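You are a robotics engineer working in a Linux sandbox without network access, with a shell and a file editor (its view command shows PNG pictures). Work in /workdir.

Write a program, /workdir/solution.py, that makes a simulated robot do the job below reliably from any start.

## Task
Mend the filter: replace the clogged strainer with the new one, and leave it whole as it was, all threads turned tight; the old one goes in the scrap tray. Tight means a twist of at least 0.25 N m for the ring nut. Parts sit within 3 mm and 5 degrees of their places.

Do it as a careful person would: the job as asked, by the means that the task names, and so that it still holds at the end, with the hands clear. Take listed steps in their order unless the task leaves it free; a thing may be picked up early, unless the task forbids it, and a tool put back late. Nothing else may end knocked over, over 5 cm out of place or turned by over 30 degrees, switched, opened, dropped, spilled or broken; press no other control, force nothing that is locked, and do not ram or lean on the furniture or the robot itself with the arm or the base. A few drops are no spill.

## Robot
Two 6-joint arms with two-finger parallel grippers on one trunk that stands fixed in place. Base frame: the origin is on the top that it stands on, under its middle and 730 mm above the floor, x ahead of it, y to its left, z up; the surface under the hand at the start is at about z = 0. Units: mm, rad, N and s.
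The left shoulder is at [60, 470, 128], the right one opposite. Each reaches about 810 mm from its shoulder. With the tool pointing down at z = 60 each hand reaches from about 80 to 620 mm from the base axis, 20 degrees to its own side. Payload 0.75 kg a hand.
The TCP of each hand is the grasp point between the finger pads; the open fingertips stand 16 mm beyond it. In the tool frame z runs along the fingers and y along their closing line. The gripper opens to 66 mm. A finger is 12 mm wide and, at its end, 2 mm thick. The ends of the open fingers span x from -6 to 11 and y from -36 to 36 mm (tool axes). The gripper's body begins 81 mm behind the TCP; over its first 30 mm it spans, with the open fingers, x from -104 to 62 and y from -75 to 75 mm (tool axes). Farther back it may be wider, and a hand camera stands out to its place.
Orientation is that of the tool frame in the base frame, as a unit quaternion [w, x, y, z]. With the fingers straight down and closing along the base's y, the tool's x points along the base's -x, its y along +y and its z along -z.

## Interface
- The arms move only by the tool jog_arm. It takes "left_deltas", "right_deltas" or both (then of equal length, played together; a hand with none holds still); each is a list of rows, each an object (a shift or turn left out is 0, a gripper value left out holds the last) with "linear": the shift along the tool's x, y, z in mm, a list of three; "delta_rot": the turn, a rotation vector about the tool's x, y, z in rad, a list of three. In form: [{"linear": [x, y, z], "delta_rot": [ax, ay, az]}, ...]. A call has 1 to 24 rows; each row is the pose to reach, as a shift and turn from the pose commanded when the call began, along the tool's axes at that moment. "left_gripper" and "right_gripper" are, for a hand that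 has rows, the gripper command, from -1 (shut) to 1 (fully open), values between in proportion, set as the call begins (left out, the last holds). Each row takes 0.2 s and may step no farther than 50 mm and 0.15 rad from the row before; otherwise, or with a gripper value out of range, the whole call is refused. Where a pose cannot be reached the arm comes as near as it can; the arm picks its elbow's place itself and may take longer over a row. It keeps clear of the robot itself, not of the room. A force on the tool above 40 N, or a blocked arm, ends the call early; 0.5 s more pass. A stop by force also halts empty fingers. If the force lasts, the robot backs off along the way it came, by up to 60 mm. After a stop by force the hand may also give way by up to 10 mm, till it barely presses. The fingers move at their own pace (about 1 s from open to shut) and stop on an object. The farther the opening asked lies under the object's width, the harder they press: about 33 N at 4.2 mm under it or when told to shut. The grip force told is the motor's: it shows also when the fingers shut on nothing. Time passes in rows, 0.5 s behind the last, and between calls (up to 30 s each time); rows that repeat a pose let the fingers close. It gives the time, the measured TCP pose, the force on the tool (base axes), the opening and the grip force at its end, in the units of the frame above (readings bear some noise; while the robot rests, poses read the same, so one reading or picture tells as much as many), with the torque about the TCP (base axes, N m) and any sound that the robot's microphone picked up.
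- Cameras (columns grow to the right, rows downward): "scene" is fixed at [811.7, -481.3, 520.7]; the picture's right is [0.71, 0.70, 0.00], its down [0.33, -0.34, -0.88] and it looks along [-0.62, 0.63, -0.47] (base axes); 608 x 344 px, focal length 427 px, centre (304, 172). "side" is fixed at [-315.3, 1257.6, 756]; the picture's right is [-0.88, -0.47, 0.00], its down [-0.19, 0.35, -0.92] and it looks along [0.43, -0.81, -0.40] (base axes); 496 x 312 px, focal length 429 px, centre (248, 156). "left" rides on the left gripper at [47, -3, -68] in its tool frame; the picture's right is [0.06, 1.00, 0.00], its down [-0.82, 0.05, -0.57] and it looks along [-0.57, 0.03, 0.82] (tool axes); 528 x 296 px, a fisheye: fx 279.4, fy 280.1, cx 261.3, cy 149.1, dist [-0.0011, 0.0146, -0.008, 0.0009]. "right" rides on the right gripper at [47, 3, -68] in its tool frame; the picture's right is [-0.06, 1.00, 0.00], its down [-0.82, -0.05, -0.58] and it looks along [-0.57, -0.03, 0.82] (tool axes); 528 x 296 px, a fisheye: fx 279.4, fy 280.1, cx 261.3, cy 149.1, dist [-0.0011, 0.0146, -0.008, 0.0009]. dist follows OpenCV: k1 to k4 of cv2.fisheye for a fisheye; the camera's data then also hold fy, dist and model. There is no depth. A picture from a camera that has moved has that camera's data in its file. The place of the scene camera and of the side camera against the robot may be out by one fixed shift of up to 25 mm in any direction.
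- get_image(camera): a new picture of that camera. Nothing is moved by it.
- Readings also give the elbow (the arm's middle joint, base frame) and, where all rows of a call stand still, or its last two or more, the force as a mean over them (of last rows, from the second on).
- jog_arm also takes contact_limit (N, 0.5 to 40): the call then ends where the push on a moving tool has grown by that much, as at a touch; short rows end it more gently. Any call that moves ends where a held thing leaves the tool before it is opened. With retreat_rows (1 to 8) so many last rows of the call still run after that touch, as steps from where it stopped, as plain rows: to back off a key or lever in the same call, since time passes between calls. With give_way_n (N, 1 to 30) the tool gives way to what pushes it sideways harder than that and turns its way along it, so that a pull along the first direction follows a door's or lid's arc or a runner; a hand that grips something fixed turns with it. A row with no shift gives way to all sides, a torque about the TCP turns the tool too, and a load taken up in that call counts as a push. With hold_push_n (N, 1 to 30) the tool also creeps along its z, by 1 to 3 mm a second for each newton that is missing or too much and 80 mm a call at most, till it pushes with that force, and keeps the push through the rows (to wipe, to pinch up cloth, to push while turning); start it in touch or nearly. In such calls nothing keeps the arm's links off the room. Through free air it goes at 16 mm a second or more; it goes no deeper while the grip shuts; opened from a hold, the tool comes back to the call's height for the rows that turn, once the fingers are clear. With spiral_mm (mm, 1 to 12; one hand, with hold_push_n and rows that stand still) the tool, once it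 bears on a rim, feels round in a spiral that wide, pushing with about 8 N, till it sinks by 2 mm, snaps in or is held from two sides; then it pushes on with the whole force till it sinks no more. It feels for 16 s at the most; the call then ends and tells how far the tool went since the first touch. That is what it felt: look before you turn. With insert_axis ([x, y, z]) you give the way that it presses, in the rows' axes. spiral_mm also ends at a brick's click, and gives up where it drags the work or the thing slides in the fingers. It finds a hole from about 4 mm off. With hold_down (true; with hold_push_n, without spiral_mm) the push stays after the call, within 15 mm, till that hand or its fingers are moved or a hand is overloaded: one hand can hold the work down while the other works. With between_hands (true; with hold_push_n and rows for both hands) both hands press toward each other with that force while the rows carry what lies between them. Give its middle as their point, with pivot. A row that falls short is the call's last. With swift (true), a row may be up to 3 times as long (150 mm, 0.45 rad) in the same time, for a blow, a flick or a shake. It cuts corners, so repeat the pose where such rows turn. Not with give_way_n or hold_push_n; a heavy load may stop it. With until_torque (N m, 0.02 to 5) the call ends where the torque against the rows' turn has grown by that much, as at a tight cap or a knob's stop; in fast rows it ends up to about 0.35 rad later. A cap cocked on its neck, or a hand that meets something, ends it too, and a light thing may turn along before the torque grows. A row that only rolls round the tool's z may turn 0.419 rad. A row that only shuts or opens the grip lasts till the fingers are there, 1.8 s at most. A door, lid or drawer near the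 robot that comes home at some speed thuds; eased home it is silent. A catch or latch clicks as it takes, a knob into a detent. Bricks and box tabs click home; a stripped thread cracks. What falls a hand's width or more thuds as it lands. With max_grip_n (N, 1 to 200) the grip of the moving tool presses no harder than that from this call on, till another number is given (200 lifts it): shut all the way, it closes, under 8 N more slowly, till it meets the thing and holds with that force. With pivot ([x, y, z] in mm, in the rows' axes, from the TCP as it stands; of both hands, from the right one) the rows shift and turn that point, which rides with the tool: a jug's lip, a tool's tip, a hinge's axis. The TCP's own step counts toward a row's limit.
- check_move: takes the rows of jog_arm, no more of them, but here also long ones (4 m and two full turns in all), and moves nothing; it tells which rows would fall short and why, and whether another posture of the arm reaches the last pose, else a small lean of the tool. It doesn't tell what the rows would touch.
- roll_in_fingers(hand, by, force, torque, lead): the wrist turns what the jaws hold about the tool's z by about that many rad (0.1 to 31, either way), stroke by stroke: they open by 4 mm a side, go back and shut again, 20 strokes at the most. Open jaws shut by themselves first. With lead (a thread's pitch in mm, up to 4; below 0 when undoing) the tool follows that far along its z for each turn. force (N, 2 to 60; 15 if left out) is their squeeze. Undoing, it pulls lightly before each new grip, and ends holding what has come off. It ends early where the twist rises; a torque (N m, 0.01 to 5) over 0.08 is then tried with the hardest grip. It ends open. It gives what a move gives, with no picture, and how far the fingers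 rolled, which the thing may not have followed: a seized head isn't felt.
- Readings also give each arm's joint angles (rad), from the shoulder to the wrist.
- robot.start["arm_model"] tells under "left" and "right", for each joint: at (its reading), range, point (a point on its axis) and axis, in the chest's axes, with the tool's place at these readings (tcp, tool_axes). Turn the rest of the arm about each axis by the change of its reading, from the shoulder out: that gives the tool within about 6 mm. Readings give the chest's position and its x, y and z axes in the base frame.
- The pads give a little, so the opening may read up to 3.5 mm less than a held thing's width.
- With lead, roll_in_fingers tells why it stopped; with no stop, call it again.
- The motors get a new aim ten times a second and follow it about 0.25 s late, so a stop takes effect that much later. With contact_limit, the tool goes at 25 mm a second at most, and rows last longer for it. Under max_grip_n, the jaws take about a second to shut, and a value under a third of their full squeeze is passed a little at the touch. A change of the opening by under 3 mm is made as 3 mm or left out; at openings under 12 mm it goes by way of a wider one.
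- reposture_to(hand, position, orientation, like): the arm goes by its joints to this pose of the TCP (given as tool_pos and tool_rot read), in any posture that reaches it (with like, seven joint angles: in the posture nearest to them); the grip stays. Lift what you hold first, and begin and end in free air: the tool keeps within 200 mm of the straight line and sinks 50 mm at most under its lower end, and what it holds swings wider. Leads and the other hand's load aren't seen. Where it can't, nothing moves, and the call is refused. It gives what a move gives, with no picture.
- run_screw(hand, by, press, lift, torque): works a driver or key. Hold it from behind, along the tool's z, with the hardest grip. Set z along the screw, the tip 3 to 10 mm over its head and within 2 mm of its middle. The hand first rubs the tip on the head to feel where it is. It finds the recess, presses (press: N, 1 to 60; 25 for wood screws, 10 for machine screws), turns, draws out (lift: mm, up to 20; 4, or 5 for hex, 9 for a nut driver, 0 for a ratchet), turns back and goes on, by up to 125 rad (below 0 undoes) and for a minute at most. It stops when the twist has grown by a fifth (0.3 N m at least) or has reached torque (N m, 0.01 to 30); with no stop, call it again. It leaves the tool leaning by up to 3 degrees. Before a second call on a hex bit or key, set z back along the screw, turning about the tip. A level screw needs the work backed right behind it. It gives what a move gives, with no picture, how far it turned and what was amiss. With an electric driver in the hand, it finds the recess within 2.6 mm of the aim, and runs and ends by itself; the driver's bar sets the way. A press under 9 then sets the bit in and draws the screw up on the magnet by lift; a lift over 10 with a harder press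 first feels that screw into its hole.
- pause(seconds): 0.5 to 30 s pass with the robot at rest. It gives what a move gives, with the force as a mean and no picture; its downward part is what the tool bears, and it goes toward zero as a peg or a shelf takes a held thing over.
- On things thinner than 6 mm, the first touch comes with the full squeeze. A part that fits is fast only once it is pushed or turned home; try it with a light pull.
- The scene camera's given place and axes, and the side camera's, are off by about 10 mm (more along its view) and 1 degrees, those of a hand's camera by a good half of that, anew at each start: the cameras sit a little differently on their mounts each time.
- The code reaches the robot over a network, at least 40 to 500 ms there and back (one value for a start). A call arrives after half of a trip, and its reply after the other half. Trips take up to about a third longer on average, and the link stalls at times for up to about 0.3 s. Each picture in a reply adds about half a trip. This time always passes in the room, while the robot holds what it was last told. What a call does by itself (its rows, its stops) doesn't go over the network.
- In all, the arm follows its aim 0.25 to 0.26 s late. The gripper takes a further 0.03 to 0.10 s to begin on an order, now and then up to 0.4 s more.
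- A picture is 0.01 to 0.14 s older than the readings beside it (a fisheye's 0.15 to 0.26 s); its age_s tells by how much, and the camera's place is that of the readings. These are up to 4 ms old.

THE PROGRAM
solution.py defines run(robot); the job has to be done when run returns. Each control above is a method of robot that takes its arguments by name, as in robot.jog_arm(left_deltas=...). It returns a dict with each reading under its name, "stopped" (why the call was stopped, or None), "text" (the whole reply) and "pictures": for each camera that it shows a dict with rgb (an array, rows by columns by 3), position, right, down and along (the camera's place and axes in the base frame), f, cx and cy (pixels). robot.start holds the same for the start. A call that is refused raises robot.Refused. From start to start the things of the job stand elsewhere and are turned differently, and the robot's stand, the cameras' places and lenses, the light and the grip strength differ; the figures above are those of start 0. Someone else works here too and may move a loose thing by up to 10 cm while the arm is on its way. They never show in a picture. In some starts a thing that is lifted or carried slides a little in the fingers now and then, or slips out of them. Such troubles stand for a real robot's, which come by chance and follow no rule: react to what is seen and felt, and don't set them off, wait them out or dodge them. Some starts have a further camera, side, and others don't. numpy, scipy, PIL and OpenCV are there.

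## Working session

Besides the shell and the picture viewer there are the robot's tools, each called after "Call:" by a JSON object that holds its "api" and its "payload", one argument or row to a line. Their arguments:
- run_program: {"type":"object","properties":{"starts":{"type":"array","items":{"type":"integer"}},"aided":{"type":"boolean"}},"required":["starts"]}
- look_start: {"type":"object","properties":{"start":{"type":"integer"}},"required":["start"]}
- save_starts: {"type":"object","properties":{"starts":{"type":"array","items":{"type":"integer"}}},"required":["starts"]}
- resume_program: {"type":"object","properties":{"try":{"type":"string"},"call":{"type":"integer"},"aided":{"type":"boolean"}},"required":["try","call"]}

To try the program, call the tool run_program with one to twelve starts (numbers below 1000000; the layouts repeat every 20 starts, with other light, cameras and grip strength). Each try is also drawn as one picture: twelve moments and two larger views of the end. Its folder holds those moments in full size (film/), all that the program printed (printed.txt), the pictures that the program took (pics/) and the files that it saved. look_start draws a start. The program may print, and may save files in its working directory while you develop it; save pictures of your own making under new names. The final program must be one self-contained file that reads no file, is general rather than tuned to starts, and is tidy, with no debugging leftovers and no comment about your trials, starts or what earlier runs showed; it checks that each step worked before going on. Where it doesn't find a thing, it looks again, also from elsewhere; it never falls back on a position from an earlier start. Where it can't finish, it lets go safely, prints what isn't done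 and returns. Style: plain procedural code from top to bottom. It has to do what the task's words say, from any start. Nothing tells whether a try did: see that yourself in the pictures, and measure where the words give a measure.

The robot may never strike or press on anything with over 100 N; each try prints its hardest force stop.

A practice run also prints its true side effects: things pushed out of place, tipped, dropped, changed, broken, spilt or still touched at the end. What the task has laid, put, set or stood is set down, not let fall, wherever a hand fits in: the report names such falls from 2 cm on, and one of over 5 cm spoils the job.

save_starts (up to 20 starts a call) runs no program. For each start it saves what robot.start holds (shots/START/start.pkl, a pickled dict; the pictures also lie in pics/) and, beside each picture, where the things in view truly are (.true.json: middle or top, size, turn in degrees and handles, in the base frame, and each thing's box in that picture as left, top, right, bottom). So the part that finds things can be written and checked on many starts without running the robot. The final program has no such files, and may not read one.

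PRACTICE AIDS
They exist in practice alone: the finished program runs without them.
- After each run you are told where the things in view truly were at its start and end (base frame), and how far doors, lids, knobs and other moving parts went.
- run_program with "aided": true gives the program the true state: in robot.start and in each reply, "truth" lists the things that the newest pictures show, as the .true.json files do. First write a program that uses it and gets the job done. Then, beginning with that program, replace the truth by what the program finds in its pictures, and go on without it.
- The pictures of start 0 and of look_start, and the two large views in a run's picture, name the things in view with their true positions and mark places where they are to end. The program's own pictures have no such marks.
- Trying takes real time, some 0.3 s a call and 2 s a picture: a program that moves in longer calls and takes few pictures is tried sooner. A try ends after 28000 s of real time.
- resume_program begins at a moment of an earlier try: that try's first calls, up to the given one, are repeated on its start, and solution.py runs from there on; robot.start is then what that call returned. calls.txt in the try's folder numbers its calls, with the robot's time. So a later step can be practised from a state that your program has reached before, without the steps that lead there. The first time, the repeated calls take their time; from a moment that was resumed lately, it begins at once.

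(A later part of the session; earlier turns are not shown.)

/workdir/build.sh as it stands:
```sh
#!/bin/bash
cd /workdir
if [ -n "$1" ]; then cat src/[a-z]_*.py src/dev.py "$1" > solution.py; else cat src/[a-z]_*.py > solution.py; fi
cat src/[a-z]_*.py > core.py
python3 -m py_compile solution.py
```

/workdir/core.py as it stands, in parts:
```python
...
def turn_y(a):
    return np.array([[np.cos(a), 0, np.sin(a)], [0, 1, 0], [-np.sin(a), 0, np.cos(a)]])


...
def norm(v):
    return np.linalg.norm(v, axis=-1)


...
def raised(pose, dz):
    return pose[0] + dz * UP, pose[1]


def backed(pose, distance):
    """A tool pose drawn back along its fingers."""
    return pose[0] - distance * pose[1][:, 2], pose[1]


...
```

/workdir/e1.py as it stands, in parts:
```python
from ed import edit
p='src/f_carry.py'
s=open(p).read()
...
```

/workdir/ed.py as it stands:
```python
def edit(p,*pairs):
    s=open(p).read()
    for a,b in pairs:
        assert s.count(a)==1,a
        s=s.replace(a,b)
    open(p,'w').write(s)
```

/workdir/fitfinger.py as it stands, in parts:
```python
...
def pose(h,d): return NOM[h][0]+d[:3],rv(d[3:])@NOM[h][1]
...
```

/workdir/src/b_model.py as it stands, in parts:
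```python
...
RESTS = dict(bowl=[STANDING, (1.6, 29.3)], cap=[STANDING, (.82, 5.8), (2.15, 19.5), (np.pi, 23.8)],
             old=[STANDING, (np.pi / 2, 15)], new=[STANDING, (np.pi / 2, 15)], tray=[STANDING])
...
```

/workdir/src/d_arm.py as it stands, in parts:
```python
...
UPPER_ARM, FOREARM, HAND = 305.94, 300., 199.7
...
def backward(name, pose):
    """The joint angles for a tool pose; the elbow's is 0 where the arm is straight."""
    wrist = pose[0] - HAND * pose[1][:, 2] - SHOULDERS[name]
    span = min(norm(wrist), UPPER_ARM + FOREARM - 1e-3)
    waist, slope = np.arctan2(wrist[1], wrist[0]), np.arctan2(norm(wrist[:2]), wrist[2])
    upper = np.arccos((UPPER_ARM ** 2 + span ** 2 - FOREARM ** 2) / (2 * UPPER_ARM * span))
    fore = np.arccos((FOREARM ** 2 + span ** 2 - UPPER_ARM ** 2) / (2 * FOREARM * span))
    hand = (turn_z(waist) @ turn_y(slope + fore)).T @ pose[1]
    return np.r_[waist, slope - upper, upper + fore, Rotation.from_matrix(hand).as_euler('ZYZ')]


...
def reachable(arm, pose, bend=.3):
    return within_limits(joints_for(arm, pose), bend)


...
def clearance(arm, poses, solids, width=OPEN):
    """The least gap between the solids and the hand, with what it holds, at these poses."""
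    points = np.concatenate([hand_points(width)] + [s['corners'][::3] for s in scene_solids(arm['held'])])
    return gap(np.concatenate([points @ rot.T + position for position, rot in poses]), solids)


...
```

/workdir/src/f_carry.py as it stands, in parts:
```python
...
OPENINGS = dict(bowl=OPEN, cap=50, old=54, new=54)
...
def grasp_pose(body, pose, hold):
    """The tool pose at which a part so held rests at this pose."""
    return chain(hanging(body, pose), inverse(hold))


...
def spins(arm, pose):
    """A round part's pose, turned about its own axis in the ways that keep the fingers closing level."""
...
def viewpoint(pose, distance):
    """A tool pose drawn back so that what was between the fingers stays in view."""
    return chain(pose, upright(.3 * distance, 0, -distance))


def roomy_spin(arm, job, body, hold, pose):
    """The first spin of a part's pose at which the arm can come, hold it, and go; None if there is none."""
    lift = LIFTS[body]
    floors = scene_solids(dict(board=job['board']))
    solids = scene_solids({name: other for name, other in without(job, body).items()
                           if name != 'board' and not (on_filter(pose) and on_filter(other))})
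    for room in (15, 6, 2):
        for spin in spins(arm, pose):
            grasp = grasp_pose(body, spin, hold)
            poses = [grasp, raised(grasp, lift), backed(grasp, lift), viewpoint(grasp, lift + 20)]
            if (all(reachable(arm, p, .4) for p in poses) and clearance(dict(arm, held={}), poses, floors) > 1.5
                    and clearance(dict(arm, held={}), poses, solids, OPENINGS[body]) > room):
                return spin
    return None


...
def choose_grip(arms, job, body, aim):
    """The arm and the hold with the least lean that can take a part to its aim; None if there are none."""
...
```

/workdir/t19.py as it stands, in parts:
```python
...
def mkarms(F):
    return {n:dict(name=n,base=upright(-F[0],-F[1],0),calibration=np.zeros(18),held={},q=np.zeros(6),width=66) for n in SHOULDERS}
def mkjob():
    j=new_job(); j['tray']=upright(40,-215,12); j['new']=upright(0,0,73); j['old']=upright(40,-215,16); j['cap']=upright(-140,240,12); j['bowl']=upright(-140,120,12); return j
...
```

```bash
cd /workdir; cat src/e_find.py src/g_nut.py src/h_run.py
```

```text
# ---------------------------------------------------------------- finding the things

EYE, SIGHT = np.array([47., 0, -68]), np.array([-.375, 0, .927])  # the camera's clear line of sight, tool frame
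LOOKOUTS = [(0, 160), (0, -160), (-90, 0), (90, 40), (-130, 220), (-130, -220), (80, 250), (80, -250), (-220, 0)]


def without(job, body):
    return {name: pose for name, pose in job.items() if name != body}


def on_filter(pose):
    return norm(pose[0][:2]) < 15 and pose[0][2] > 45


def tilt_of(pose):
    return np.arccos(np.clip(pose[1][2, 2], -1, 1))


def standing(pose):
    return tilt_of(pose) < .37


def by_distance(arms, point):
    return sorted(arms.values(), key=lambda arm: norm(shoulder_of(arm)[:2] - point[:2]))


def gaze_pose(arm, point, distance, lean=.26, swing=0.):
    rot = hand_rot(heading_to(arm, point) + swing, lean)
    return point - rot @ (EYE + distance * SIGHT), rot


def gaze(arm, job, point, distance):
    """Point the camera at a place from about this far; False if the arm cannot."""
    solids = scene_solids(job)
    for farther, lean in grid_of([0, 50, 100], [.15, .3, .45, .6]):
        pose = gaze_pose(arm, point, distance + farther, lean)
        if reachable(arm, pose, .4) and clearance(arm, [pose], solids) > 25:
            travel(arm, job, pose, **({} if arm['held'] else dict(opening=OPEN)))
            return True
    return False


def rest(arm, job):
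    point = chain(base_pose(arm, arm['calibration']), upright(*SHOULDERS[arm['name']] * (4, .8, 2)))[0]
    if norm(tool_pose(arm)[0] - point) > 40:
        travel(arm, job, (point, hand_rot(heading_to(arm, point))))


def bring_in(arms, arm, job):
    """Make room for this arm."""
    for other in arms.values():
        if other is not arm:
            rest(other, job)


def find_filter(arm, job):
    """Place the robot's base in the job frame, from one arm's first picture of the filter."""
    for aim in ((330, 0, 50), (280, 80, 50), (350, -90, 50), (400, 80, 50)):
        arm['base'] = upright(0, 0, 0)
        move(arm, gaze_pose(arm, np.array(aim, float), 370), opening=OPEN)
        view = snap(arm)
        calibrate_mount(arm, view)
        frame, arm['white'] = guess_job(view)
        arm['base'] = inverse(frame)
        arm['covariance'][BASE, BASE] = np.diag(CALIBRATION_SPREAD[BASE] * (4, 4, 1, 1, 1, 3)) ** 2
        view['camera'] = camera_pose(arm, arm['calibration'])
        if look(arm, job, view)['placed']:
            return
    raise Trouble('the filter was not found')


def calibrate(arm, job):
    """Look at the filter from several sides, with the fingers at two openings, until two pictures have fitted."""
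    fitted = 0
    for distance, swing, opening in ((330, 0, OPEN), (250, .4, 36), (290, -.4, OPEN), (330, .2, 46), (260, 0, OPEN)):
        travel(arm, job, gaze_pose(arm, 50 * UP, distance, .3, swing), opening=opening)
        view = snap(arm)
        fitted += calibrate_mount(arm, view) & look(arm, job, view)['placed']
        if fitted == 2:
            return
    raise Trouble(f"the {arm['name']} hand's pictures do not fit the filter")


def doubt_about(pose):
    """On the filter a part may sit high or askew; elsewhere it may be shifted and turned."""
    return spread((1, 1, 4), (.03, .03, 0)) if on_filter(pose) else spread((5, 5, 1.5), (0, 0, .15))


def spot(arm, job, body, view, anywhere=False):
    """Find a thing in a picture, near its noted pose or anywhere, and note the pose at which it is."""
    others = scene_solids(without(job, body)) + hand_solids(arm, view['camera'])
    guesses = search_body(view, body, others) if anywhere else [job[body]]
    if anywhere and body in SEATS and not (body == 'new' and on_filter(job['old'])):
        guesses += [upright(0, 0, SEATS[body] + high) for high in (0, 7, 14)]
    pose = match_body(view, body, guesses, doubt_about, others)
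    if pose is not None:
        job[body] = pose
    return pose is not None


def find(arms, job, body, near):
    """Look for a thing place by place, beginning near a point, and make sure of it by a closer look."""
    places = [near[:2]] + sorted(LOOKOUTS, key=lambda place: norm(place - near[:2]))
    for choice in (0, -1):
        for place in places:
            arm = next((arm for arm in arms.values() if arm['held']), by_distance(arms, place)[choice])
            bring_in(arms, arm, job)
            if (gaze(arm, job, np.r_[place, 40.], 300) and spot(arm, job, body, look(arm, job), True)
                    and gaze(arm, job, job[body][0] + 20 * job[body][1][:, 2], 220)
                    and spot(arm, job, body, look(arm, job), True)):
                return
    raise Trouble(f'the {NAMES[body]} was not found')


def survey(arms, job):
    left, right = arms['left'], arms['right']
    for arm in arms.values():
        pin_command(arm)
    rest(right, dict(board=upright(0, 0, 0)))
    find_filter(left, job)
    right['base'] = base_pose(left, left['calibration'])
    calibrate(left, job)
    rest(left, job)
    calibrate(right, job)
    find(arms, job, 'tray', np.array([0, -160]))
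    find(arms, job, 'new', np.array([0, 160]))


# ---------------------------------------------------------------- the ring nut

STROKE = 2.6        # the wrist rolls between minus and plus this
NUT_GRIP = 26.5     # the tool's height over the nut's lower edge; any lower, the hand would rub on the bowl
TIGHT = .6          # N m at the wrist's motor, of which its own friction takes about .1


def beside_nut(arm):
    """The tool pose behind the bowl from which the nut is seen."""
    rot = hand_rot(heading_to(arm, np.zeros(3)))
    return 122 * UP + 70 * rot[:, 0], rot


def nut_height(arms, arm, job):
    if not spot(arm, job, 'bowl', look(arm, job)):
        find(arms, job, 'bowl', np.zeros(2))
    if not on_filter(job['bowl']):
        raise Trouble('the ring nut is not on the filter')
    return job['bowl'][0][2]


def straddle(arms, arm, job):
    """Bring the open fingers round the bowl from behind, and down to the nut."""
    bring_in(arms, arm, job)
    travel(arm, job, beside_nut(arm), opening=OPEN)
    look(arm, job)
    rot, height = beside_nut(arm)[1], job['bowl'][0][2] + NUT_GRIP
    move(arm, (118 * UP, rot))
    settle(arm, 118 * UP, 1.5, 4.)
    look(arm, job)
    move(arm, ((height + 12) * UP, rot))
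    settle(arm, (height + 12) * UP, .8, 4.)
    creep(arm, (height * UP, rot), 0, 10)


def roll(arm, to, rate, sink=0., **options):
    """Roll the wrist to an angle while the hand sinks by so much.  Returns why it was stopped, if it was."""
    change = trim(arm, -sink * UP)
    change[5] = to - arm['command'][5]
    rows = int(np.ceil(abs(change[5]) / rate))
    return send(arm, [arm['command'] + change * k / rows for k in range(1, rows + 1)], **options)


def grip_nut(arm, angle, nut_z):
    roll(arm, angle, .4)
    settle(arm, (nut_z + NUT_GRIP) * UP, 1., 1.8)
    if abs(set_fingers(arm, 0) - 56) > 3:
        raise Trouble('the fingers are not on the ring nut')


def leave_nut(arm):
    release(arm, OPEN)
    roll(arm, 0, .4)
    move(arm, (120 * UP, beside_nut(arm)[1]))
    move(arm, beside_nut(arm))


def twist(arm):
    """The torque with which the wrist turns the nut."""
    return STIFFNESS[5] * (arm['command'][5] - arm['q'][5])


def unscrew(arms, job):
    """Turn the nut back by a turn more than its height asks for, until it is seen on top of its thread."""
    arm = by_distance(arms, np.zeros(2))[0]
    rise = PITCH * STROKE / np.pi
    for _ in range(3):
        straddle(arms, arm, job)
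        start = min(job['bowl'][0][2], SEATS['bowl'])
        for stroke, nut_z in enumerate(np.arange(start, SEATS['bowl'] + PITCH / 2, rise)):
            if stroke:
                release(arm, OPEN)
            grip_nut(arm, STROKE, min(nut_z, SEATS['bowl']))
            roll(arm, -STROKE, .3)
            note('unscrewed', arm)
        leave_nut(arm)
        job['bowl'] = upright(0, 0, SEATS['bowl'])
        if nut_height(arms, arm, job) > SEATS['bowl'] - 1.5:
            return
    raise Trouble('the ring nut does not come loose')


def screw_on(arm):
    """Turn the nut down, in ever shorter steps as it nears its seat.  True once the twist is high enough."""
    turned = 0.
    while True:
        grip_nut(arm, -STROKE, max(SEATS['bowl'] - PITCH * turned / 2 / np.pi, NUT_TIGHT_Z))
        follow(arm, [arm['q'] + trim(arm, -2.5 * UP)], free=False, still=0)
        while arm['command'][5] < STROKE:
            step = .04 if twist(arm) > .25 else .13 if turned > 13 else .87
            guard = dict(until_torque=.4) if step > .2 else {}
            stopped = roll(arm, arm['command'][5] + step, .2, PITCH * step / 2 / np.pi * (turned < 20), **guard)
            turned += step
            note('in %.2f' % turned, arm)
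            if stopped or twist(arm) > TIGHT or turned > 40:
                return twist(arm) > TIGHT
        release(arm, OPEN)


def tighten(arms, job):
    """Screw the nut on until it is both tight and seen on its seat; if it jams on the way, begin again."""
    arm = by_distance(arms, np.zeros(2))[0]
    for _ in range(3):
        straddle(arms, arm, job)
        tight = screw_on(arm)
        leave_nut(arm)
        job['bowl'] = upright(0, 0, NUT_TIGHT_Z + 2)
        if nut_height(arms, arm, job) < NUT_TIGHT_Z + 2 and tight:
            return
        unscrew(arms, job)
    raise Trouble('the ring nut does not draw tight')


# ---------------------------------------------------------------- the job

STEPS = [('find the parts', survey), ('unscrew the ring nut', unscrew),
         ('put the clogged strainer in the scrap tray and refit the filter with the new one', exchange),
         ('tighten the ring nut', tighten)]


def new_job():
    """The poses of the things in the job frame; those of the tray and the new strainer are added when found."""
    return dict(board=upright(0, 0, 0), head=upright(0, 0, 0), leaflet=upright(0, 0, 0), bowl=upright(0, 0, NUT_TIGHT_Z),
                cap=upright(0, 0, SEATS['cap']), old=upright(0, 0, SEATS['old']))


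def withdraw(arms, arm, job):
    """Set down what a hand still holds, open it and take it clear."""
    for body in list(arm['held']):
        try:
            put(arms, arm, job, body, STANDING)
        except Trouble:
            if arm['width'] > 8:
                creep(arm, raised(tool_pose(arm), -250), 0, 6)
            release(arm, OPEN)
    if arm['width'] < OPEN - 3:
        release(arm, OPEN)
    rest(arm, job)


def run(robot):
    arms, job, steps = {name: new_arm(robot, name) for name in SHOULDERS}, new_job(), list(STEPS)
    try:
        while steps:
            steps[0][1](arms, job)
            steps.pop(0)
    except (Trouble, robot.Refused) as trouble:
        print(f'Stopped: {trouble}.  Not done:', '; '.join(what for what, _ in steps))
    for arm in arms.values():
        try:
            withdraw(arms, arm, job)
        except (Trouble, robot.Refused) as trouble:
            print(f"The {arm['name']} hand is not clear: {trouble}")
```

```bash
cd /workdir; cat src/c_vision.py; cat src/dev.py; cat x9.py x10.py t23.py
```

```text
# ---------------------------------------------------------------- matching outlines to a hand camera's picture

def project(view, points, camera=None):
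    position, axes = camera or view['camera']
    c = (points - position) @ axes
    radius = np.hypot(c[..., 0], c[..., 1]) + 1e-9
    angle = np.arctan2(radius, c[..., 2])
    scale = angle * np.polyval([*view['dist'][::-1], 1], angle ** 2) / radius
    return c[..., :2] * scale[..., None] * (view['f'], view['fy']) + (view['cx'], view['cy'])


def rays(view, pixels):
    xy = (np.asarray(pixels, float) - (view['cx'], view['cy'])) / (view['f'], view['fy'])
    angle = norm(xy)
    for _ in range(5):
        angle = norm(xy) / np.polyval([*view['dist'][::-1], 1], angle ** 2)
    return np.concatenate([unit(xy) * np.sin(angle)[..., None], np.cos(angle)[..., None]], -1) @ view['camera'][1].T


def in_picture(view, pixels, margin=4):
    return ((pixels > margin) & (pixels < np.array(view['rgb'].shape[1::-1]) - 1 - margin)).all(-1)


def sample(image, pixels):
    return map_coordinates(image, [pixels[..., 1], pixels[..., 0]], order=1, mode='nearest')


def colour_planes(rgb, white):
    scaled = rgb.astype(np.float32) / np.float32(white)
    return np.stack([scaled.mean(2), scaled[..., 0] - scaled[..., 1], scaled[..., 1] - scaled[..., 2]], -1)


def board_colour(view, solids):
    """The median colour where the board should show, or None if too little of it does."""
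    rows, columns = view['rgb'].shape[:2]
    grid = np.stack(np.meshgrid(np.arange(4, columns, 8), np.arange(4, rows, 8)), -1).reshape(-1, 2)
    index, _ = first_hit(view['camera'][0], rays(view, grid), solids)
    grid = grid[np.isin(index, [i for i, s in enumerate(solids) if s['stuff'] == 'board'])]
    return np.median(view['rgb'][grid[:, 1], grid[:, 0]], 0) if len(grid) > 60 else None


def outline(view, solids, bodies, spacing=3.):
    """Points on the visible outlines of these bodies: place, pixel, outward normal, and colour weights that
    turn the step expected there into 1."""
    eye, found = view['camera'][0], []
    for i, s in enumerate(solids):
        if s['body'] not in bodies or s['stuff'] not in COLOURS or s['stuff'] == 'table':
            continue
        front = s['faces'][:, :3] @ eye + s['faces'][:, 3] > 0
        edges = s['edges'][front[s['edges'][:, 2]] != front[s['edges'][:, 3]]]
        a, b = s['corners'][edges[:, 0]], s['corners'][edges[:, 1]]
        ends = np.r_[0, np.cumsum(norm(unit(a - eye) - unit(b - eye)) * view['f'])]
        at = np.arange(spacing / 2, ends[-1], spacing)
        k = np.searchsorted(ends, at) - 1
        points = a[k] + (b - a)[k] * ((at - ends[k]) / np.diff(ends)[k])[:, None]
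        pixels = project(view, points)
        normals = unit(project(view, points + .05 * unit(b - a)[k]) - pixels)[:, ::-1] * (1, -1)
        inward = project(view, points + .002 * (s['corners'].mean(0) - points)) - pixels
        normals *= -np.sign((normals * inward).sum(1))[:, None]
        found.append(np.c_[points, pixels, normals, np.full(len(k), i)][in_picture(view, pixels)])
    points, pixels, normals, own = np.split(np.concatenate(found), [3, 5, 7], axis=1)
    own = own[:, 0].astype(int)
    (deep, _), (inside, near), (outside, depth), (beyond, _) = (
        first_hit(eye, rays(view, pixels + normals * d), solids) for d in (-2.5, -1, .7, 2.5))
    colours = np.array([COLOURS.get(s['stuff'], (np.nan,) * 3) for s in solids] + [(np.nan,) * 3])
    step = (colours[own] - colours[outside]) / COLOUR_SPREAD
    stuff = np.array([s['stuff'] for s in solids] + ['nothing'])
    keep = ((stuff[deep] == stuff[own]) & (stuff[inside] == stuff[own]) & (stuff[outside] == stuff[beyond])
            & (abs(near - norm(points - eye)) < 8) & (depth > norm(points - eye) - 2) & (norm(step) > 1.8))
    step = step[keep]
    return points[keep], pixels[keep], normals[keep], step / COLOUR_SPREAD / norm(step)[:, None] ** 2


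def contrast(planes, weights, pixels, normals, reach):
    """The weighted colour step across each outline point, for several candidate pixels a point."""
    across = normals[:, None] * reach
    return sum(weights[:, c, None] * (sample(planes[..., c], pixels - across) - sample(planes[..., c], pixels + across))
               for c in range(planes.shape[2]))


def find_edges(planes, weights, pixels, normals, reach):
    """The pixel of the best step along each normal, and its weight (0 where there is none)."""
    offsets = np.arange(-reach, reach + .01, .5)
    along = normals[:, ::-1] * (1, -1)
    steps = sum(contrast(planes, weights, (pixels + along * d)[:, None] + normals[:, None] * offsets[:, None], normals, 1.)
                for d in (-1, 0, 1)) / 3
    k = np.clip((steps * (1 - .3 * (offsets / reach) ** 2)).argmax(1), 1, len(offsets) - 2)
    before, peak, after = (steps[np.arange(len(k)), k + d] for d in (-1, 0, 1))
    shift = offsets[k] + np.clip(.25 * (before - after) / np.minimum(before - 2 * peak + after, -1e-6), -.5, .5)
    clear = (peak > .12) & (peak > np.maximum(before, after) - .01)
    return pixels + normals * shift[:, None], clear * np.minimum(2 * peak, 1)


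def align(view, planes, outline_at, pose, prior, covariance, reaches):
    """Nudge a pose until its outline lies on the picture's edges.  outline_at(pose) gives the outline and a
    function from poses to its pixels.  Returns the pose, the information that the picture holds on it, and
    the number and share of the outline points that agree."""
    stiffness = np.linalg.inv(covariance)
    for reach in reaches:
        pixels_at, normals, weights = outline_at(pose)
        if len(normals) < 8:
            return pose, np.zeros((6, 6)), 0, 0.
        edges, strength = find_edges(planes, weights, pixels_at(pose), normals, reach)
        for _ in range(4):
            miss = ((pixels_at(pose) - edges) * normals).sum(1)
            slope = np.stack([((pixels_at(nudged(pose, d)) - edges) * normals).sum(1) - miss
                              for d in np.eye(6) * 1e-4], 1) / 1e-4
            weighted = slope.T * strength / (1 + (5 * miss / reach) ** 2)
            information = weighted @ slope
            pose = nudged(pose, -np.linalg.solve(information + stiffness,
                                                 weighted @ miss + stiffness @ difference(pose, prior)))
    agree = (abs(miss) < 1.2) & (strength > 0)
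    return pose, information, int(agree.sum()), float(agree.mean())


def best_of(planes, pixels, normals, weights, blur):
    """Score candidate placements of an outline (pixels: point, candidate, 2) against the blurred picture."""
    steps = contrast(cv2.GaussianBlur(planes, (0, 0), blur).reshape(planes.shape), weights, pixels, normals, 1.5 * blur)
    return np.clip(steps, -.3, .5).mean(0)


def grid_of(*axes):
    return np.stack(np.meshgrid(*axes), -1).reshape(-1, len(axes))


def guess_job(view):
    """The job frame, roughly, in the frame of the view's camera pose, and the board's colour."""
    pixels = project(view, box(np.arange(220, 440, 10), np.arange(-200, 200, 10), (BOARD_Z,)))
    pixels = pixels[in_picture(view, pixels)].astype(int)
    colours = view['rgb'][pixels[:, 1], pixels[:, 0]]
    white = np.median(colours[colours.mean(1) > np.percentile(colours.mean(1), 30)], 0)
    planes = cv2.GaussianBlur(colour_planes(view['rgb'], white), (0, 0), 1.5)
    points, colours = (np.array(column, float) for column in zip(*LANDMARKS))
    places, trials = grid_of(np.arange(100, 560, 4.), np.arange(-300, 300, 4.), [0]), []
    for yaw in np.arange(-.6, .61, .1):
        pixels = project(view, places[:, None] + points @ turn_z(yaw).T)
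        seen = np.stack([sample(planes[..., c], pixels) for c in range(3)], -1)
        scores = (likeness(seen, colours) * in_picture(view, pixels)).mean(1)
        trials.append((scores.max(), (places[scores.argmax()], turn_z(yaw))))
    return max(trials, key=lambda t: t[0])[1], white


def match_fingers(view, width, mount, covariance):
    """The camera's pose in the tool frame, from the outline of the empty fingers."""
    spans = np.r_[np.linspace(.2, .8, 6), np.linspace(0, .92, 24), np.linspace(.05, 1, 24)][:, None]
    edges = FINGER_EDGES[np.repeat([0, 1, 2], [6, 24, 24])] + (0, width / 2, 0)
    points, along = edges[:, 0] + (edges[:, 1] - edges[:, 0]) * spans, unit(edges[:, 1] - edges[:, 0])
    points, along = np.r_[points, points * (1, -1, 1)], np.r_[along, along * (1, -1, 1)]
    grey = cv2.GaussianBlur(view['rgb'].astype(np.float32).mean(2), (0, 0), .7)[..., None] / -80

    def outline_at(pose):
        pixels = project(view, points, pose)
        normals = unit(project(view, points + .05 * along, pose) - pixels)[:, ::-1] * (-1, 1)
        normals *= np.repeat(SIDES[::-1], len(spans))[:, None]
        seen = in_picture(view, pixels)
        return lambda other: project(view, points[seen], other), normals[seen], np.ones((seen.sum(), 1))

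    start = mount
    if np.trace(covariance[:3, :3]) > 4:
        pixels_at, normals, weights = outline_at(mount)
        shifts = grid_of(np.arange(-12, 12.1), np.arange(-12, 12.1), np.arange(-20, 20.1, 2)) @ mount[1].T
        pixels = np.stack([pixels_at((mount[0] + shift, mount[1])) for shift in shifts], 1)
        start = mount[0] + shifts[best_of(grey, pixels, normals, weights, 2.).argmax()], mount[1]
    return align(view, grey, outline_at, start, mount, covariance, (8, 5, 3, 2.5))


def match_camera(view, world, carried, covariance):
    """The camera's pose in the job frame, from the board and the filter head.  carried(camera) gives the
    solids that move with the camera."""
    prior = start = view['camera']

    def outline_at(camera, spacing=3.):
        points, _, normals, weights = outline(dict(view, camera=camera), world + carried(camera), ('board', 'head'), spacing)
        return lambda other: project(view, points, other), normals, weights

    reaches = (5, 3, 2.5)
    if np.sqrt(np.trace(covariance[3:, 3:]) + np.trace(covariance[:3, :3]) / 200 ** 2) > .012:
        pixels_at, normals, weights = outline_at(prior, 5.)
        if len(normals) < 20:
            return prior, np.zeros((6, 6)), 0, 0.
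        shifts, trials = grid_of(np.arange(-45, 46, 3.), np.arange(-45, 46, 3.)), []
        for roll in np.arange(-.15, .16, .05):
            rolled = nudged(prior, np.r_[0, 0, 0, prior[1][:, 2] * roll])
            scores = best_of(view['planes'], pixels_at(rolled)[:, None] + shifts, normals, weights, 2.)
            du, dv = shifts[scores.argmax()] / view['f']
            trials.append((scores.max(), nudged(rolled, np.r_[0, 0, 0, prior[1] @ (dv, -du, 0)])))
        start, reaches = max(trials, key=lambda t: t[0])[1], (12, 9, 6, 4, 3, 2.5)
    return align(view, view['planes'], outline_at, start, prior, covariance, reaches)


def likeness(planes, colour):
    return np.exp(-norm((planes - colour) / (COLOUR_SPREAD + np.abs(colour) * (0, .2, .2))) ** 2 / 4)


def search_body(view, body, others):
    """For each way in which a body can rest, the few poses that best explain the colours that others do not."""
    rows, columns = view['rgb'].shape[:2]
    pixels = grid_of(np.arange(0, columns, 4), np.arange(0, rows, 4))
    index, _ = first_hit(view['camera'][0], rays(view, pixels), others)
    colours = np.array([COLOURS.get(s['stuff'], (np.nan,) * 3) for s in others] + [(np.nan,) * 3], np.float32)
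    expected = colours[index].reshape(-1, len(np.unique(pixels[:, 0])), 3).repeat(4, 0).repeat(4, 1)[:rows, :columns]
    explained = likeness(view['planes'], expected)
    gains = {stuff: np.nan_to_num(likeness(view['planes'], COLOURS[stuff]) - explained).clip(-.3) for stuff in MARKS[body]}
    places = on_floor(grid_of(np.arange(-300, 170, 4.), np.arange(-400, 400, 4.)), others)
    places = places[(norm(places - view['camera'][0]) < 450) & in_picture(view, project(view, places), -20)]

    def score(height, rot):
        seen = {stuff: project(view, places[:, None] + height * UP + points @ rot.T) for stuff, points in MARKS[body].items()}
        return np.hstack([sample(gains[stuff], pixels) * in_picture(view, pixels, 0) for stuff, pixels in seen.items()]).mean(1)

    poses = []
    for tilt, height in RESTS[body]:
        headings = np.arange(0, 2 * np.pi, np.pi / 12) if body == 'tray' or 0 < tilt < 3 else [0]
        rots = [turn_z(heading) @ turn_y(tilt) for heading in headings]
        scores = np.array([score(height, rot) for rot in rots])
        least = max(.1, .7 * scores.max(initial=0))
        for _ in range(4):
            if scores.max(initial=0) > least:
                rot, place = np.unravel_index(scores.argmax(), scores.shape)
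                poses.append((places[place] + height * UP, rots[rot]))
                scores[np.ix_([norm(rotvec(r @ rots[rot].T)) < .9 for r in rots], norm(places - places[place]) < 20)] = 0
    return poses


def match_body(view, body, guesses, doubt, others):
    """The pose near one of the guesses at which a body's outline fits a picture best, or None if none fits.
    doubt(guess) is the covariance of a guess."""
    def outline_at(pose):
        points, _, normals, weights = outline(view, others + placed(SHAPES[body], pose, body), (body,), 2.)
        local = (points - pose[0]) @ pose[1]
        return lambda other: project(view, local @ other[1].T + other[0]), normals, weights

    best, most = None, 0
    for guess in guesses:
        reach = np.clip(6 * view['f'] / norm(guess[0] - view['camera'][0]), 6, 14)
        pose, _, count, share = align(view, view['planes'], outline_at, guess, guess, doubt(guess), (reach, 6, 4, 3, 2.5))
        if count >= 16 and share > .6 and count * share ** 2 > most:
            best, most = pose, count * share ** 2
    return best


def spread(shifts, turns, pivot=(0, 0, 0)):
    """The covariance of a pose that shifts and turns by about so much, round a point at this offset."""
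    lever = np.eye(6)
    lever[:3, 3:] = np.cross(np.eye(3), pivot)
    return lever @ np.diag(np.maximum(np.r_[shifts, turns], [1e-2] * 3 + [1e-4] * 3) ** 2) @ lever.T




# ---------------------------------------------------------------- DEV
import pickle, os, traceback, copy, time
np.set_printoptions(suppress=True,linewidth=200,precision=1,floatmode='fixed')
DEV=dict(views=[],calls=[],truth={},n=0,last=None,moves=[],F=None,ev=[],carries=0,arms={},step=0,turned=0)
LOG=open('log.txt','w')
def log(*a): print('#%d'%DEV['n'],*a,file=LOG,flush=True)
def keep_truth(t):
    for o in t or []:
        if 'centre' in o:
            was=DEV['truth'].get(o['name']); body=next((k for k,v in TN.items() if v==o['name']),o['name'])
            if was and body!='glass' and norm(np.subtract(was['centre'],o['centre']))>12 and was['centre'][2]<60 and o['centre'][2]<60 and not was.get('held') and not any(body in a['held'] for a in DEV['arms'].values()):
                ev('MOVED',body,np.array(was['centre'][:2])-DEV['F'][:2],np.array(o['centre'][:2])-DEV['F'][:2],'since',was['n'])
            DEV['truth'][o['name']]=dict(o,n=DEV['n'],held=any(body in a['held'] for a in DEV['arms'].values()))
class Spy:
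    def __init__(s,r):
        s.r=r; s.start=r.start; s.Refused=r.Refused; keep_truth(r.start.get('truth'))
        if DEV['F'] is None and 'filter head' in DEV['truth']: DEV['F']=np.array(DEV['truth']['filter head']['centre'])*[1,1,0]
    def __getattr__(s,k):
        def f(**kw):
            try: out=getattr(s.r,k)(**kw)
            except s.r.Refused as e:
                DEV['n']+=1; log('REFUSED',k,e); raise
            DEV['n']+=1; keep_truth(out.get('truth'))
            if 'clock' in out: DEV['last']=out
            DEV['calls'].append((k,{a:b for a,b in kw.items() if 'deltas' not in a},{a:b for a,b in out.items() if a not in('pictures','text')}))
            extra=[l for l in out['text'].split('\n') if l.strip() and not l.startswith(('left','right','clock','chest','taken','head'))]
            if extra or out.get('stopped'): log(k,'>>',extra,out.get('stopped'))
            return out
        return f
TN=dict(bowl='ring nut',glass='filter bowl',cap='swirl cap',old='clogged strainer',new='strainer',tray='scrap tray',head='filter head')
TH=dict(bowl=10.4,glass=42,cap=12,old=27.5,new=27.5,tray=14,head=48.5)
def tr(*names):
    out=[]
    for n in names:
        o=DEV['truth'].get(TN[n])
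        if o and DEV['F'] is not None: out.append('%s%s y%d t%d%s'%(n,np.array(o['centre'])-DEV['F']-[0,0,TH[n]],o['yaw'],o['tilt'],'' if o['n']==DEV['n'] else '(old)'))
    return ' '.join(out)
def bare(arm): return copy.deepcopy({k:x for k,x in arm.items() if k!='robot'})
_look=look
def look(arm,job,view=None):
    before=tool_pose(arm); v=_look(arm,job,view)
    DEV['views'].append(dict(view={k:x for k,x in v.items() if k!='planes'},arm=bare(arm),job=dict(job),n=DEV['n'],truth=dict(DEV['truth']),F=DEV['F']))
    d=difference(tool_pose(arm),before)
    log('look',len(DEV['views'])-1,arm['name'][0],v['placed'],'at',tool_pose(arm)[0],'corr',d[:3],np.degrees(d[3:]))
    return v
_spot=spot
def spot(arm,job,body,view,*a,**k):
    r=_spot(arm,job,body,view,*a,**k); log('spot',body,r,job[body][0] if body in job else None,tr(body)); return r
_follow=follow
def follow(arm,path,*a,**k):
    q0=arm['q'].copy(); c0=arm['command'].copy(); goal=tool_pose(arm,path[-1])
    try: _follow(arm,path,*a,**k)
    finally:
        DEV['moves'].append(dict(name=arm['name'],q0=q0,c0=c0,q=arm['q'].copy(),c=arm['command'].copy(),path=np.array(path),n=DEV['n'],held=list(arm['held']),k=k,F=DEV['last'][arm['name']+'_wrist_force']))
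        d=difference(tool_pose(arm),goal)
        log('  mv',arm['name'][0],len(path),'at',tool_pose(arm)[0],'miss',d[:3],'%.1f'%np.degrees(norm(d[3:])),'w',arm['width'],'Fz',DEV['last'][arm['name']+'_wrist_force'][2],tr(*arm['held']))
def note(what,*a):
    if what=='hold':
        body,prior,pose=a
        if pose is None or norm(pose[0]-prior[0])>2.5: ev('slid',body,None if pose is None else pose[0]-prior[0])
        log('hold',body,'prior',prior[0],np.degrees(prior[1][:2,2]),'seen',None if pose is None else (pose[0],np.degrees(pose[1][:2,2])),tr(body))
    elif isinstance(a[0],dict): arm=a[0]; DEV['turned']=what; log(what,'q5 %.2f lag'%arm['q'][5],(arm['command']-arm['q']-arm['sag'])*1000,'M %.2f'%arm['moment'][2],'at',tool_pose(arm)[0],'w',arm['width'],*a[1:],tr('bowl','glass'))
    else: log(what,*a,tr(*[x for x in a if isinstance(x,str) and x in TN]))
def ev(*a): DEV['ev'].append('#%d '%DEV['n']+' '.join(map(str,a))); log('EVENT',*a)
def checkpoint(k,arms,job):
    pickle.dump(dict(arms={n:bare(a) for n,a in arms.items()},job=job,F=DEV['F'],n=DEV['n'],step=k),open('ck_%d.pkl'%DEV['n'],'wb')); log('checkpoint',k)
def restore(robot,run,n):
    st=pickle.load(open('/workdir/runs/%s/ck_%d.pkl'%(run,n),'rb')); DEV['F']=st['F']; DEV['n']=st['n']
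    for a in st['arms'].values(): a['robot']=robot
    DEV['arms']=st['arms']
    return st['arms'],st['job'],st['step']
_carry,_recover,_lower,_find,_pick,_screw_on,_nut_height=carry,recover,lower,find,pick,screw_on,nut_height
def carry(arms,job,body,aim):
    checkpoint(2,arms,job); log('CARRY',body,aim); DEV['carries']+=1; return _carry(arms,job,body,aim)
def recover(arms,arm,job,body):
    ev('DROP',body,'from',chain(tool_pose(arm),arm['held'][body])[0].round()); 
    try: _recover(arms,arm,job,body)
    finally: ev('->',tr(body))
def lower(arm,job,body,spin):
    r=_lower(arm,job,body,spin)
    if not r: ev('blocked',body)
    return r
def pick(arm,job,body,hold):
    log('pick',arm['name'],body,'lean %.0f'%np.degrees(np.arctan2(-hold[1][0,2],-hold[1][2,2]))); r=_pick(arm,job,body,hold)
    if not r: ev('nopick',body)
    return r
def find(arms,job,body,near):
    log('find',body,near); n=len(DEV['views']); _find(arms,job,body,near)
    if DEV['step']: ev('found',body,len(DEV['views'])-n)
def screw_on(arm):
    r=_screw_on(arm); ev('tight',r,'%.2f M%.2f'%(twist(arm),arm['moment'][2]),DEV['turned']); return r
def nut_height(*a):
    r=_nut_height(*a); log('nut_height',r,tr('bowl')); return r
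def wrap(k,step):
    def f(arms,job):
        DEV['arms']=arms; DEV['step']=k; checkpoint(k,arms,job); log('STEP',k)
        try: step(arms,job)
        except Exception: log(traceback.format_exc()); raise
    return f
STEPS[:]=[(w,wrap(k,f)) for k,(w,f) in enumerate(STEPS)]
real_run=run
def go_on(robot,arms,job,step):
    for _,f in STEPS[step:]: f(arms,job)
    for arm in arms.values(): withdraw(arms,arm,job)
def dev_run(robot,body):
    try: body(Spy(robot))
    except Exception as e: log(traceback.format_exc()); print('FAILED',repr(e),[f.name for f in traceback.extract_tb(e.__traceback__)][3:])
    print(DEV['carries'],'carries;','; '.join(DEV['ev'][:16]))
    pickle.dump(dict(views=DEV['views'],calls=DEV['calls'],moves=DEV['moves']),open('log.pkl','wb'))
def knock(arms,job,body,tilt,swing,xy,up=6):
    arm,hold=_choose(arms,job,body); bring_in(arms,arm,job); assert pick(arm,job,body,hold)
    places=sorted([p[0] for p in places_for(arms,job,body,STANDING)],key=lambda p:norm(p[:2]-xy))
    for foot in places:
        spin=(foot+(up+dict(bowl=33,cap=12,new=11,old=11)[body])*UP,turn_z(heading_to(arm,foot)+swing)@turn_y(tilt)); g=chain(spin,inverse(arm['held'][body]))
        if reachable(arm,g,.4) and reachable(arm,raised(g,60),.4) and clearance(arm,[g],scene_solids(without(job,'board')))>24: break
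    travel(arm,job,chain(spin,inverse(arm['held'][body]))); set_fingers(arm,OPEN); send(arm,[arm['command']]*6)
    recover(arms,arm,job,body); ev('seen',job[body][0]+job[body][1][:,2]*TH[body]-TH[body]*UP,np.degrees(np.arccos(job[body][1][2,2])).round())
def _choose(arms,job,body): return choose_grip(arms,job,body,STANDING)
def erect(arms,job,body):
    for _ in range(5):
        if standing(job[body]): break
        carry(arms,job,body,STANDING); ev('now',np.degrees(tilt_of(job[body])).round(),tr(body))
    ev('end',tr(body))
def run(robot): dev_run(robot,real_run)
def test(robot):
    arms,job,step=restore(robot,'016_start74',194); DEV['step']=2
    for body,tilt,swing,xy,up in (('bowl',.85,0.3,(-120,160),6),('cap',.7,-.3,(-100,200),6),('cap',.6,.5,(-100,200),70)):
        try:
            knock(arms,job,body,tilt,swing,xy,up); checkpoint(2,arms,job); erect(arms,job,body)
        except Trouble as t: ev('TROUBLE',t); log(traceback.format_exc()); break
        print('; '.join(DEV['ev'])); DEV['ev']=[]
def run(robot): dev_run(robot,test)
from t19 import *
rng=np.random.default_rng(int(sys.argv[1]))
for body,k in (('new',1),('bowl',1),('cap',1),('cap',2),('cap',3)):
    C=collections.Counter(); t=time.time()
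    for i in range(20):
        F=(rng.choice([275,325,375]),rng.choice([-80,-30,20,70])); arms=mkarms(F); job=mkjob()
        if F[1]<0: job['cap']=upright(-140,-240,12); job['bowl']=upright(-140,-120,12)
        while True:
            xy=rng.uniform((-170,-200),(110,260)); tilt,h=RESTS[body][k]; az=rng.uniform(-np.pi,np.pi)
            job[body]=(np.r_[xy,12+h],turn_z(az)@turn_y(tilt))
            if gap(np.concatenate([s['corners'] for s in scene_solids({body:job[body]})]),scene_solids(without(without(job,body),'board')))>20: break
        n=0
        while not standing(job[body]) and n<6:
            for aim in [way for way in RESTS[body] if way[0] < tilt_of(job[body]) + .4]:
                r=choose_grip(arms,job,body,aim)
                if r: break
            if not r: n='none%d'%n; break
            job[body]=next(filter(None,(roomy_spin(r[0],job,body,r[1],p) for p in places_for(arms,job,body,aim)))); n+=1
        C[n]+=1
    print(body,k,dict(C),'%.1fs each'%((time.time()-t)/20))
```

```bash
cd /workdir; cat > e2.py <<'E'
from ed import edit
edit('src/d_arm.py',
("""    span = min(norm(wrist), UPPER_ARM + FOREARM - 1e-3)
""","""    span = min(max(norm(wrist), 10), UPPER_ARM + FOREARM - 1e-3)
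"""),
("""    return np.r_[waist, slope - upper, upper + fore, Rotation.from_matrix(hand).as_euler('ZYZ')]
""","""    return np.array([waist, slope - upper, upper + fore, np.arctan2(hand[1, 2], hand[0, 2]),
                     np.arctan2(norm(hand[:2, 2]), hand[2, 2]), np.arctan2(hand[2, 1], -hand[2, 0])])
"""))
edit('src/f_carry.py',
('''    """The first spin of a part's pose at which the arm can come, hold it, and go; None if there is none."""
''','''    """A spin of a part's pose at which the arm has room to come, hold it, and go; None if there is none."""
'''),
("""    for room in (15, 6, 2):
        for spin in spins(arm, pose):
            grasp = grasp_pose(body, spin, hold)
            poses = [grasp, raised(grasp, lift), backed(grasp, lift), viewpoint(grasp, lift + 20)]
            if (all(reachable(arm, p, .4) for p in poses) and clearance(dict(arm, held={}), poses, floors) > 1.5
                    and clearance(dict(arm, held={}), poses, solids, OPENINGS[body]) > room):
                return spin
    return None
""","""    best, most = None, 2
    for spin in spins(arm, pose):
        grasp = grasp_pose(body, spin, hold)
        poses = [grasp, raised(grasp, lift), backed(grasp, lift), viewpoint(grasp, lift + 20)]
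        if clearance(dict(arm, held={}), poses[:1], floors) < 1.5 and abs(pose[1][2, 2]) > .93:
            break
        if all(reachable(arm, p, .4) for p in poses) and clearance(dict(arm, held={}), poses, floors) > 1.5:
            room = clearance(dict(arm, held={}), poses, solids, OPENINGS[body])
            if room > 15:
                return spin
            if room > most:
                best, most = spin, room + 3
    return best
"""))
E
python3 e2.py; ./build.sh x9.py; cat t19.py | head -30; cat > t24.py <<'E'
from t19 import *
import cProfile,pstats
rng=np.random.default_rng(1)
arms=mkarms((325,20)); job=mkjob()
job['cap']=(np.array([-100,150,12+23.8]),turn_y(np.pi))
pr=cProfile.Profile(); pr.enable()
for aim in RESTS['cap']:
    t=time.time(); r=choose_grip(arms,job,'cap',aim); print(aim,r and (r[0]['name'],r[1]),time.time()-t)
pr.disable(); pstats.Stats(pr).sort_stats('cumtime').print_stats(14)
E
timeout 300 python3 t24.py
```

```text
from core import *
import pickle,sys,time,collections
def mkarms(F):
    return {n:dict(name=n,base=upright(-F[0],-F[1],0),calibration=np.zeros(18),held={},q=np.zeros(6),width=66) for n in SHOULDERS}
def mkjob():
    j=new_job(); j['tray']=upright(40,-215,12); j['new']=upright(0,0,73); j['old']=upright(40,-215,16); j['cap']=upright(-140,240,12); j['bowl']=upright(-140,120,12); return j
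if __name__=='__main__':
  rng=np.random.default_rng(int(sys.argv[1]))
  for body,k in (('new',1),('bowl',1),('cap',1)):
    C=collections.Counter(); t=time.time()
    for i in range(25):
        F=(rng.choice([275,325,375]),rng.choice([-80,-30,20,70])); arms=mkarms(F); job=mkjob()
        if body=='new': job['cap']=upright(-140,240,12)
        while True:
            xy=rng.uniform((-170,-200),(110,260)); tilt,h=RESTS[body][k]; az=rng.uniform(-np.pi,np.pi)
            job[body]=(np.r_[xy,12+h],turn_z(az)@turn_y(tilt))
            if gap(np.concatenate([s['corners'] for s in scene_solids({body:job[body]})]),scene_solids(without(without(job,body),'board')))>10: break
        r=choose_grip(arms,job,body,'board'); tag=''
        if r is None: r=choose_grip(arms,job,body,'lying'); tag='L'
        C['none' if r is None else tag+str(round(np.degrees(np.arctan2(-r[1][1][0,2],-r[1][1][2,2]))))]+=1
        if r is None: print(body,F,xy.round(),round(az,1))
    print(body,dict(C),'%.1fs each'%((time.time()-t)/25))
(0, 0) None 6.643758773803711
(0.82, 5.8) None 4.042890787124634
(2.15, 19.5) ('left', (array([7.        , 0.        , 1.33974596]), array([[ 0.8660254,  0.       , -0.5      ],
       [ 0.       ,  1.       ,  0.       ],
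       [ 0.5      ,  0.       ,  0.8660254]]))) 3.2701802253723145
(3.141592653589793, 23.8) ('left', (array([0.26351822, 0.        , 0.15192247]), array([[ 0.98480775,  0.        ,  0.17364818],
       [ 0.        ,  1.        ,  0.        ],
       [-0.17364818,  0.        ,  0.98480775]]))) 0.09402084350585938
         10046723 function calls (10046685 primitive calls) in 14.052 seconds

   Ordered by: cumulative time
   List reduced from 170 to 14 due to restriction <14>

   ncalls  tottime  percall  cumtime  percall filename:lineno(function)
        4    0.011    0.003   14.051    3.513 /workdir/core.py:963(choose_grip)
     2231    0.045    0.000   13.864    0.006 /workdir/core.py:915(roomy_spin)
     8172    0.108    0.000    8.475    0.001 /workdir/core.py:637(clearance)
     8536    0.007    0.000    7.086    0.001 /workdir/core.py:218(gap)
    16706    0.031    0.000    7.080    0.000 {built-in method builtins.min}
   155124    2.904    0.000    7.049    0.000 /workdir/core.py:220(<genexpr>)
      108    0.001    0.000    5.193    0.048 {built-in method builtins.any}
     2093    0.032    0.000    5.192    0.002 /workdir/core.py:971(<genexpr>)
   364654    4.071    0.000    4.071    0.000 {method 'reduce' of 'numpy.ufunc' objects}
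    12638    0.018    0.000    3.972    0.000 /workdir/core.py:204(scene_solids)
    15641    0.451    0.000    3.951    0.000 /workdir/core.py:110(placed)
   146588    0.046    0.000    3.898    0.000 {method 'max' of 'numpy.ndarray' objects}
   272606    0.925    0.000    3.500    0.000 /workdir/core.py:111(moved)
```

```bash
cd /workdir; cat > e2.py <<'E'
from ed import edit
edit('src/f_carry.py',
("""        if clearance(dict(arm, held={}), poses[:1], floors) < 1.5 and abs(pose[1][2, 2]) > .93:
            break
""",""))
E
python3 e2.py; ./build.sh x9.py; timeout 300 python3 t24.py | head -8
```

```text
(0, 0) None 8.48262619972229
(0.82, 5.8) None 4.329016447067261
(2.15, 19.5) ('left', (array([7.        , 0.        , 1.33974596]), array([[ 0.8660254,  0.       , -0.5      ],
       [ 0.       ,  1.       ,  0.       ],
       [ 0.5      ,  0.       ,  0.8660254]]))) 3.3943355083465576
(3.141592653589793, 23.8) ('left', (array([0.26351822, 0.        , 0.15192247]), array([[ 0.98480775,  0.        ,  0.17364818],
       [ 0.        ,  1.        ,  0.        ],
       [-0.17364818,  0.        ,  0.98480775]]))) 0.10865283012390137
```

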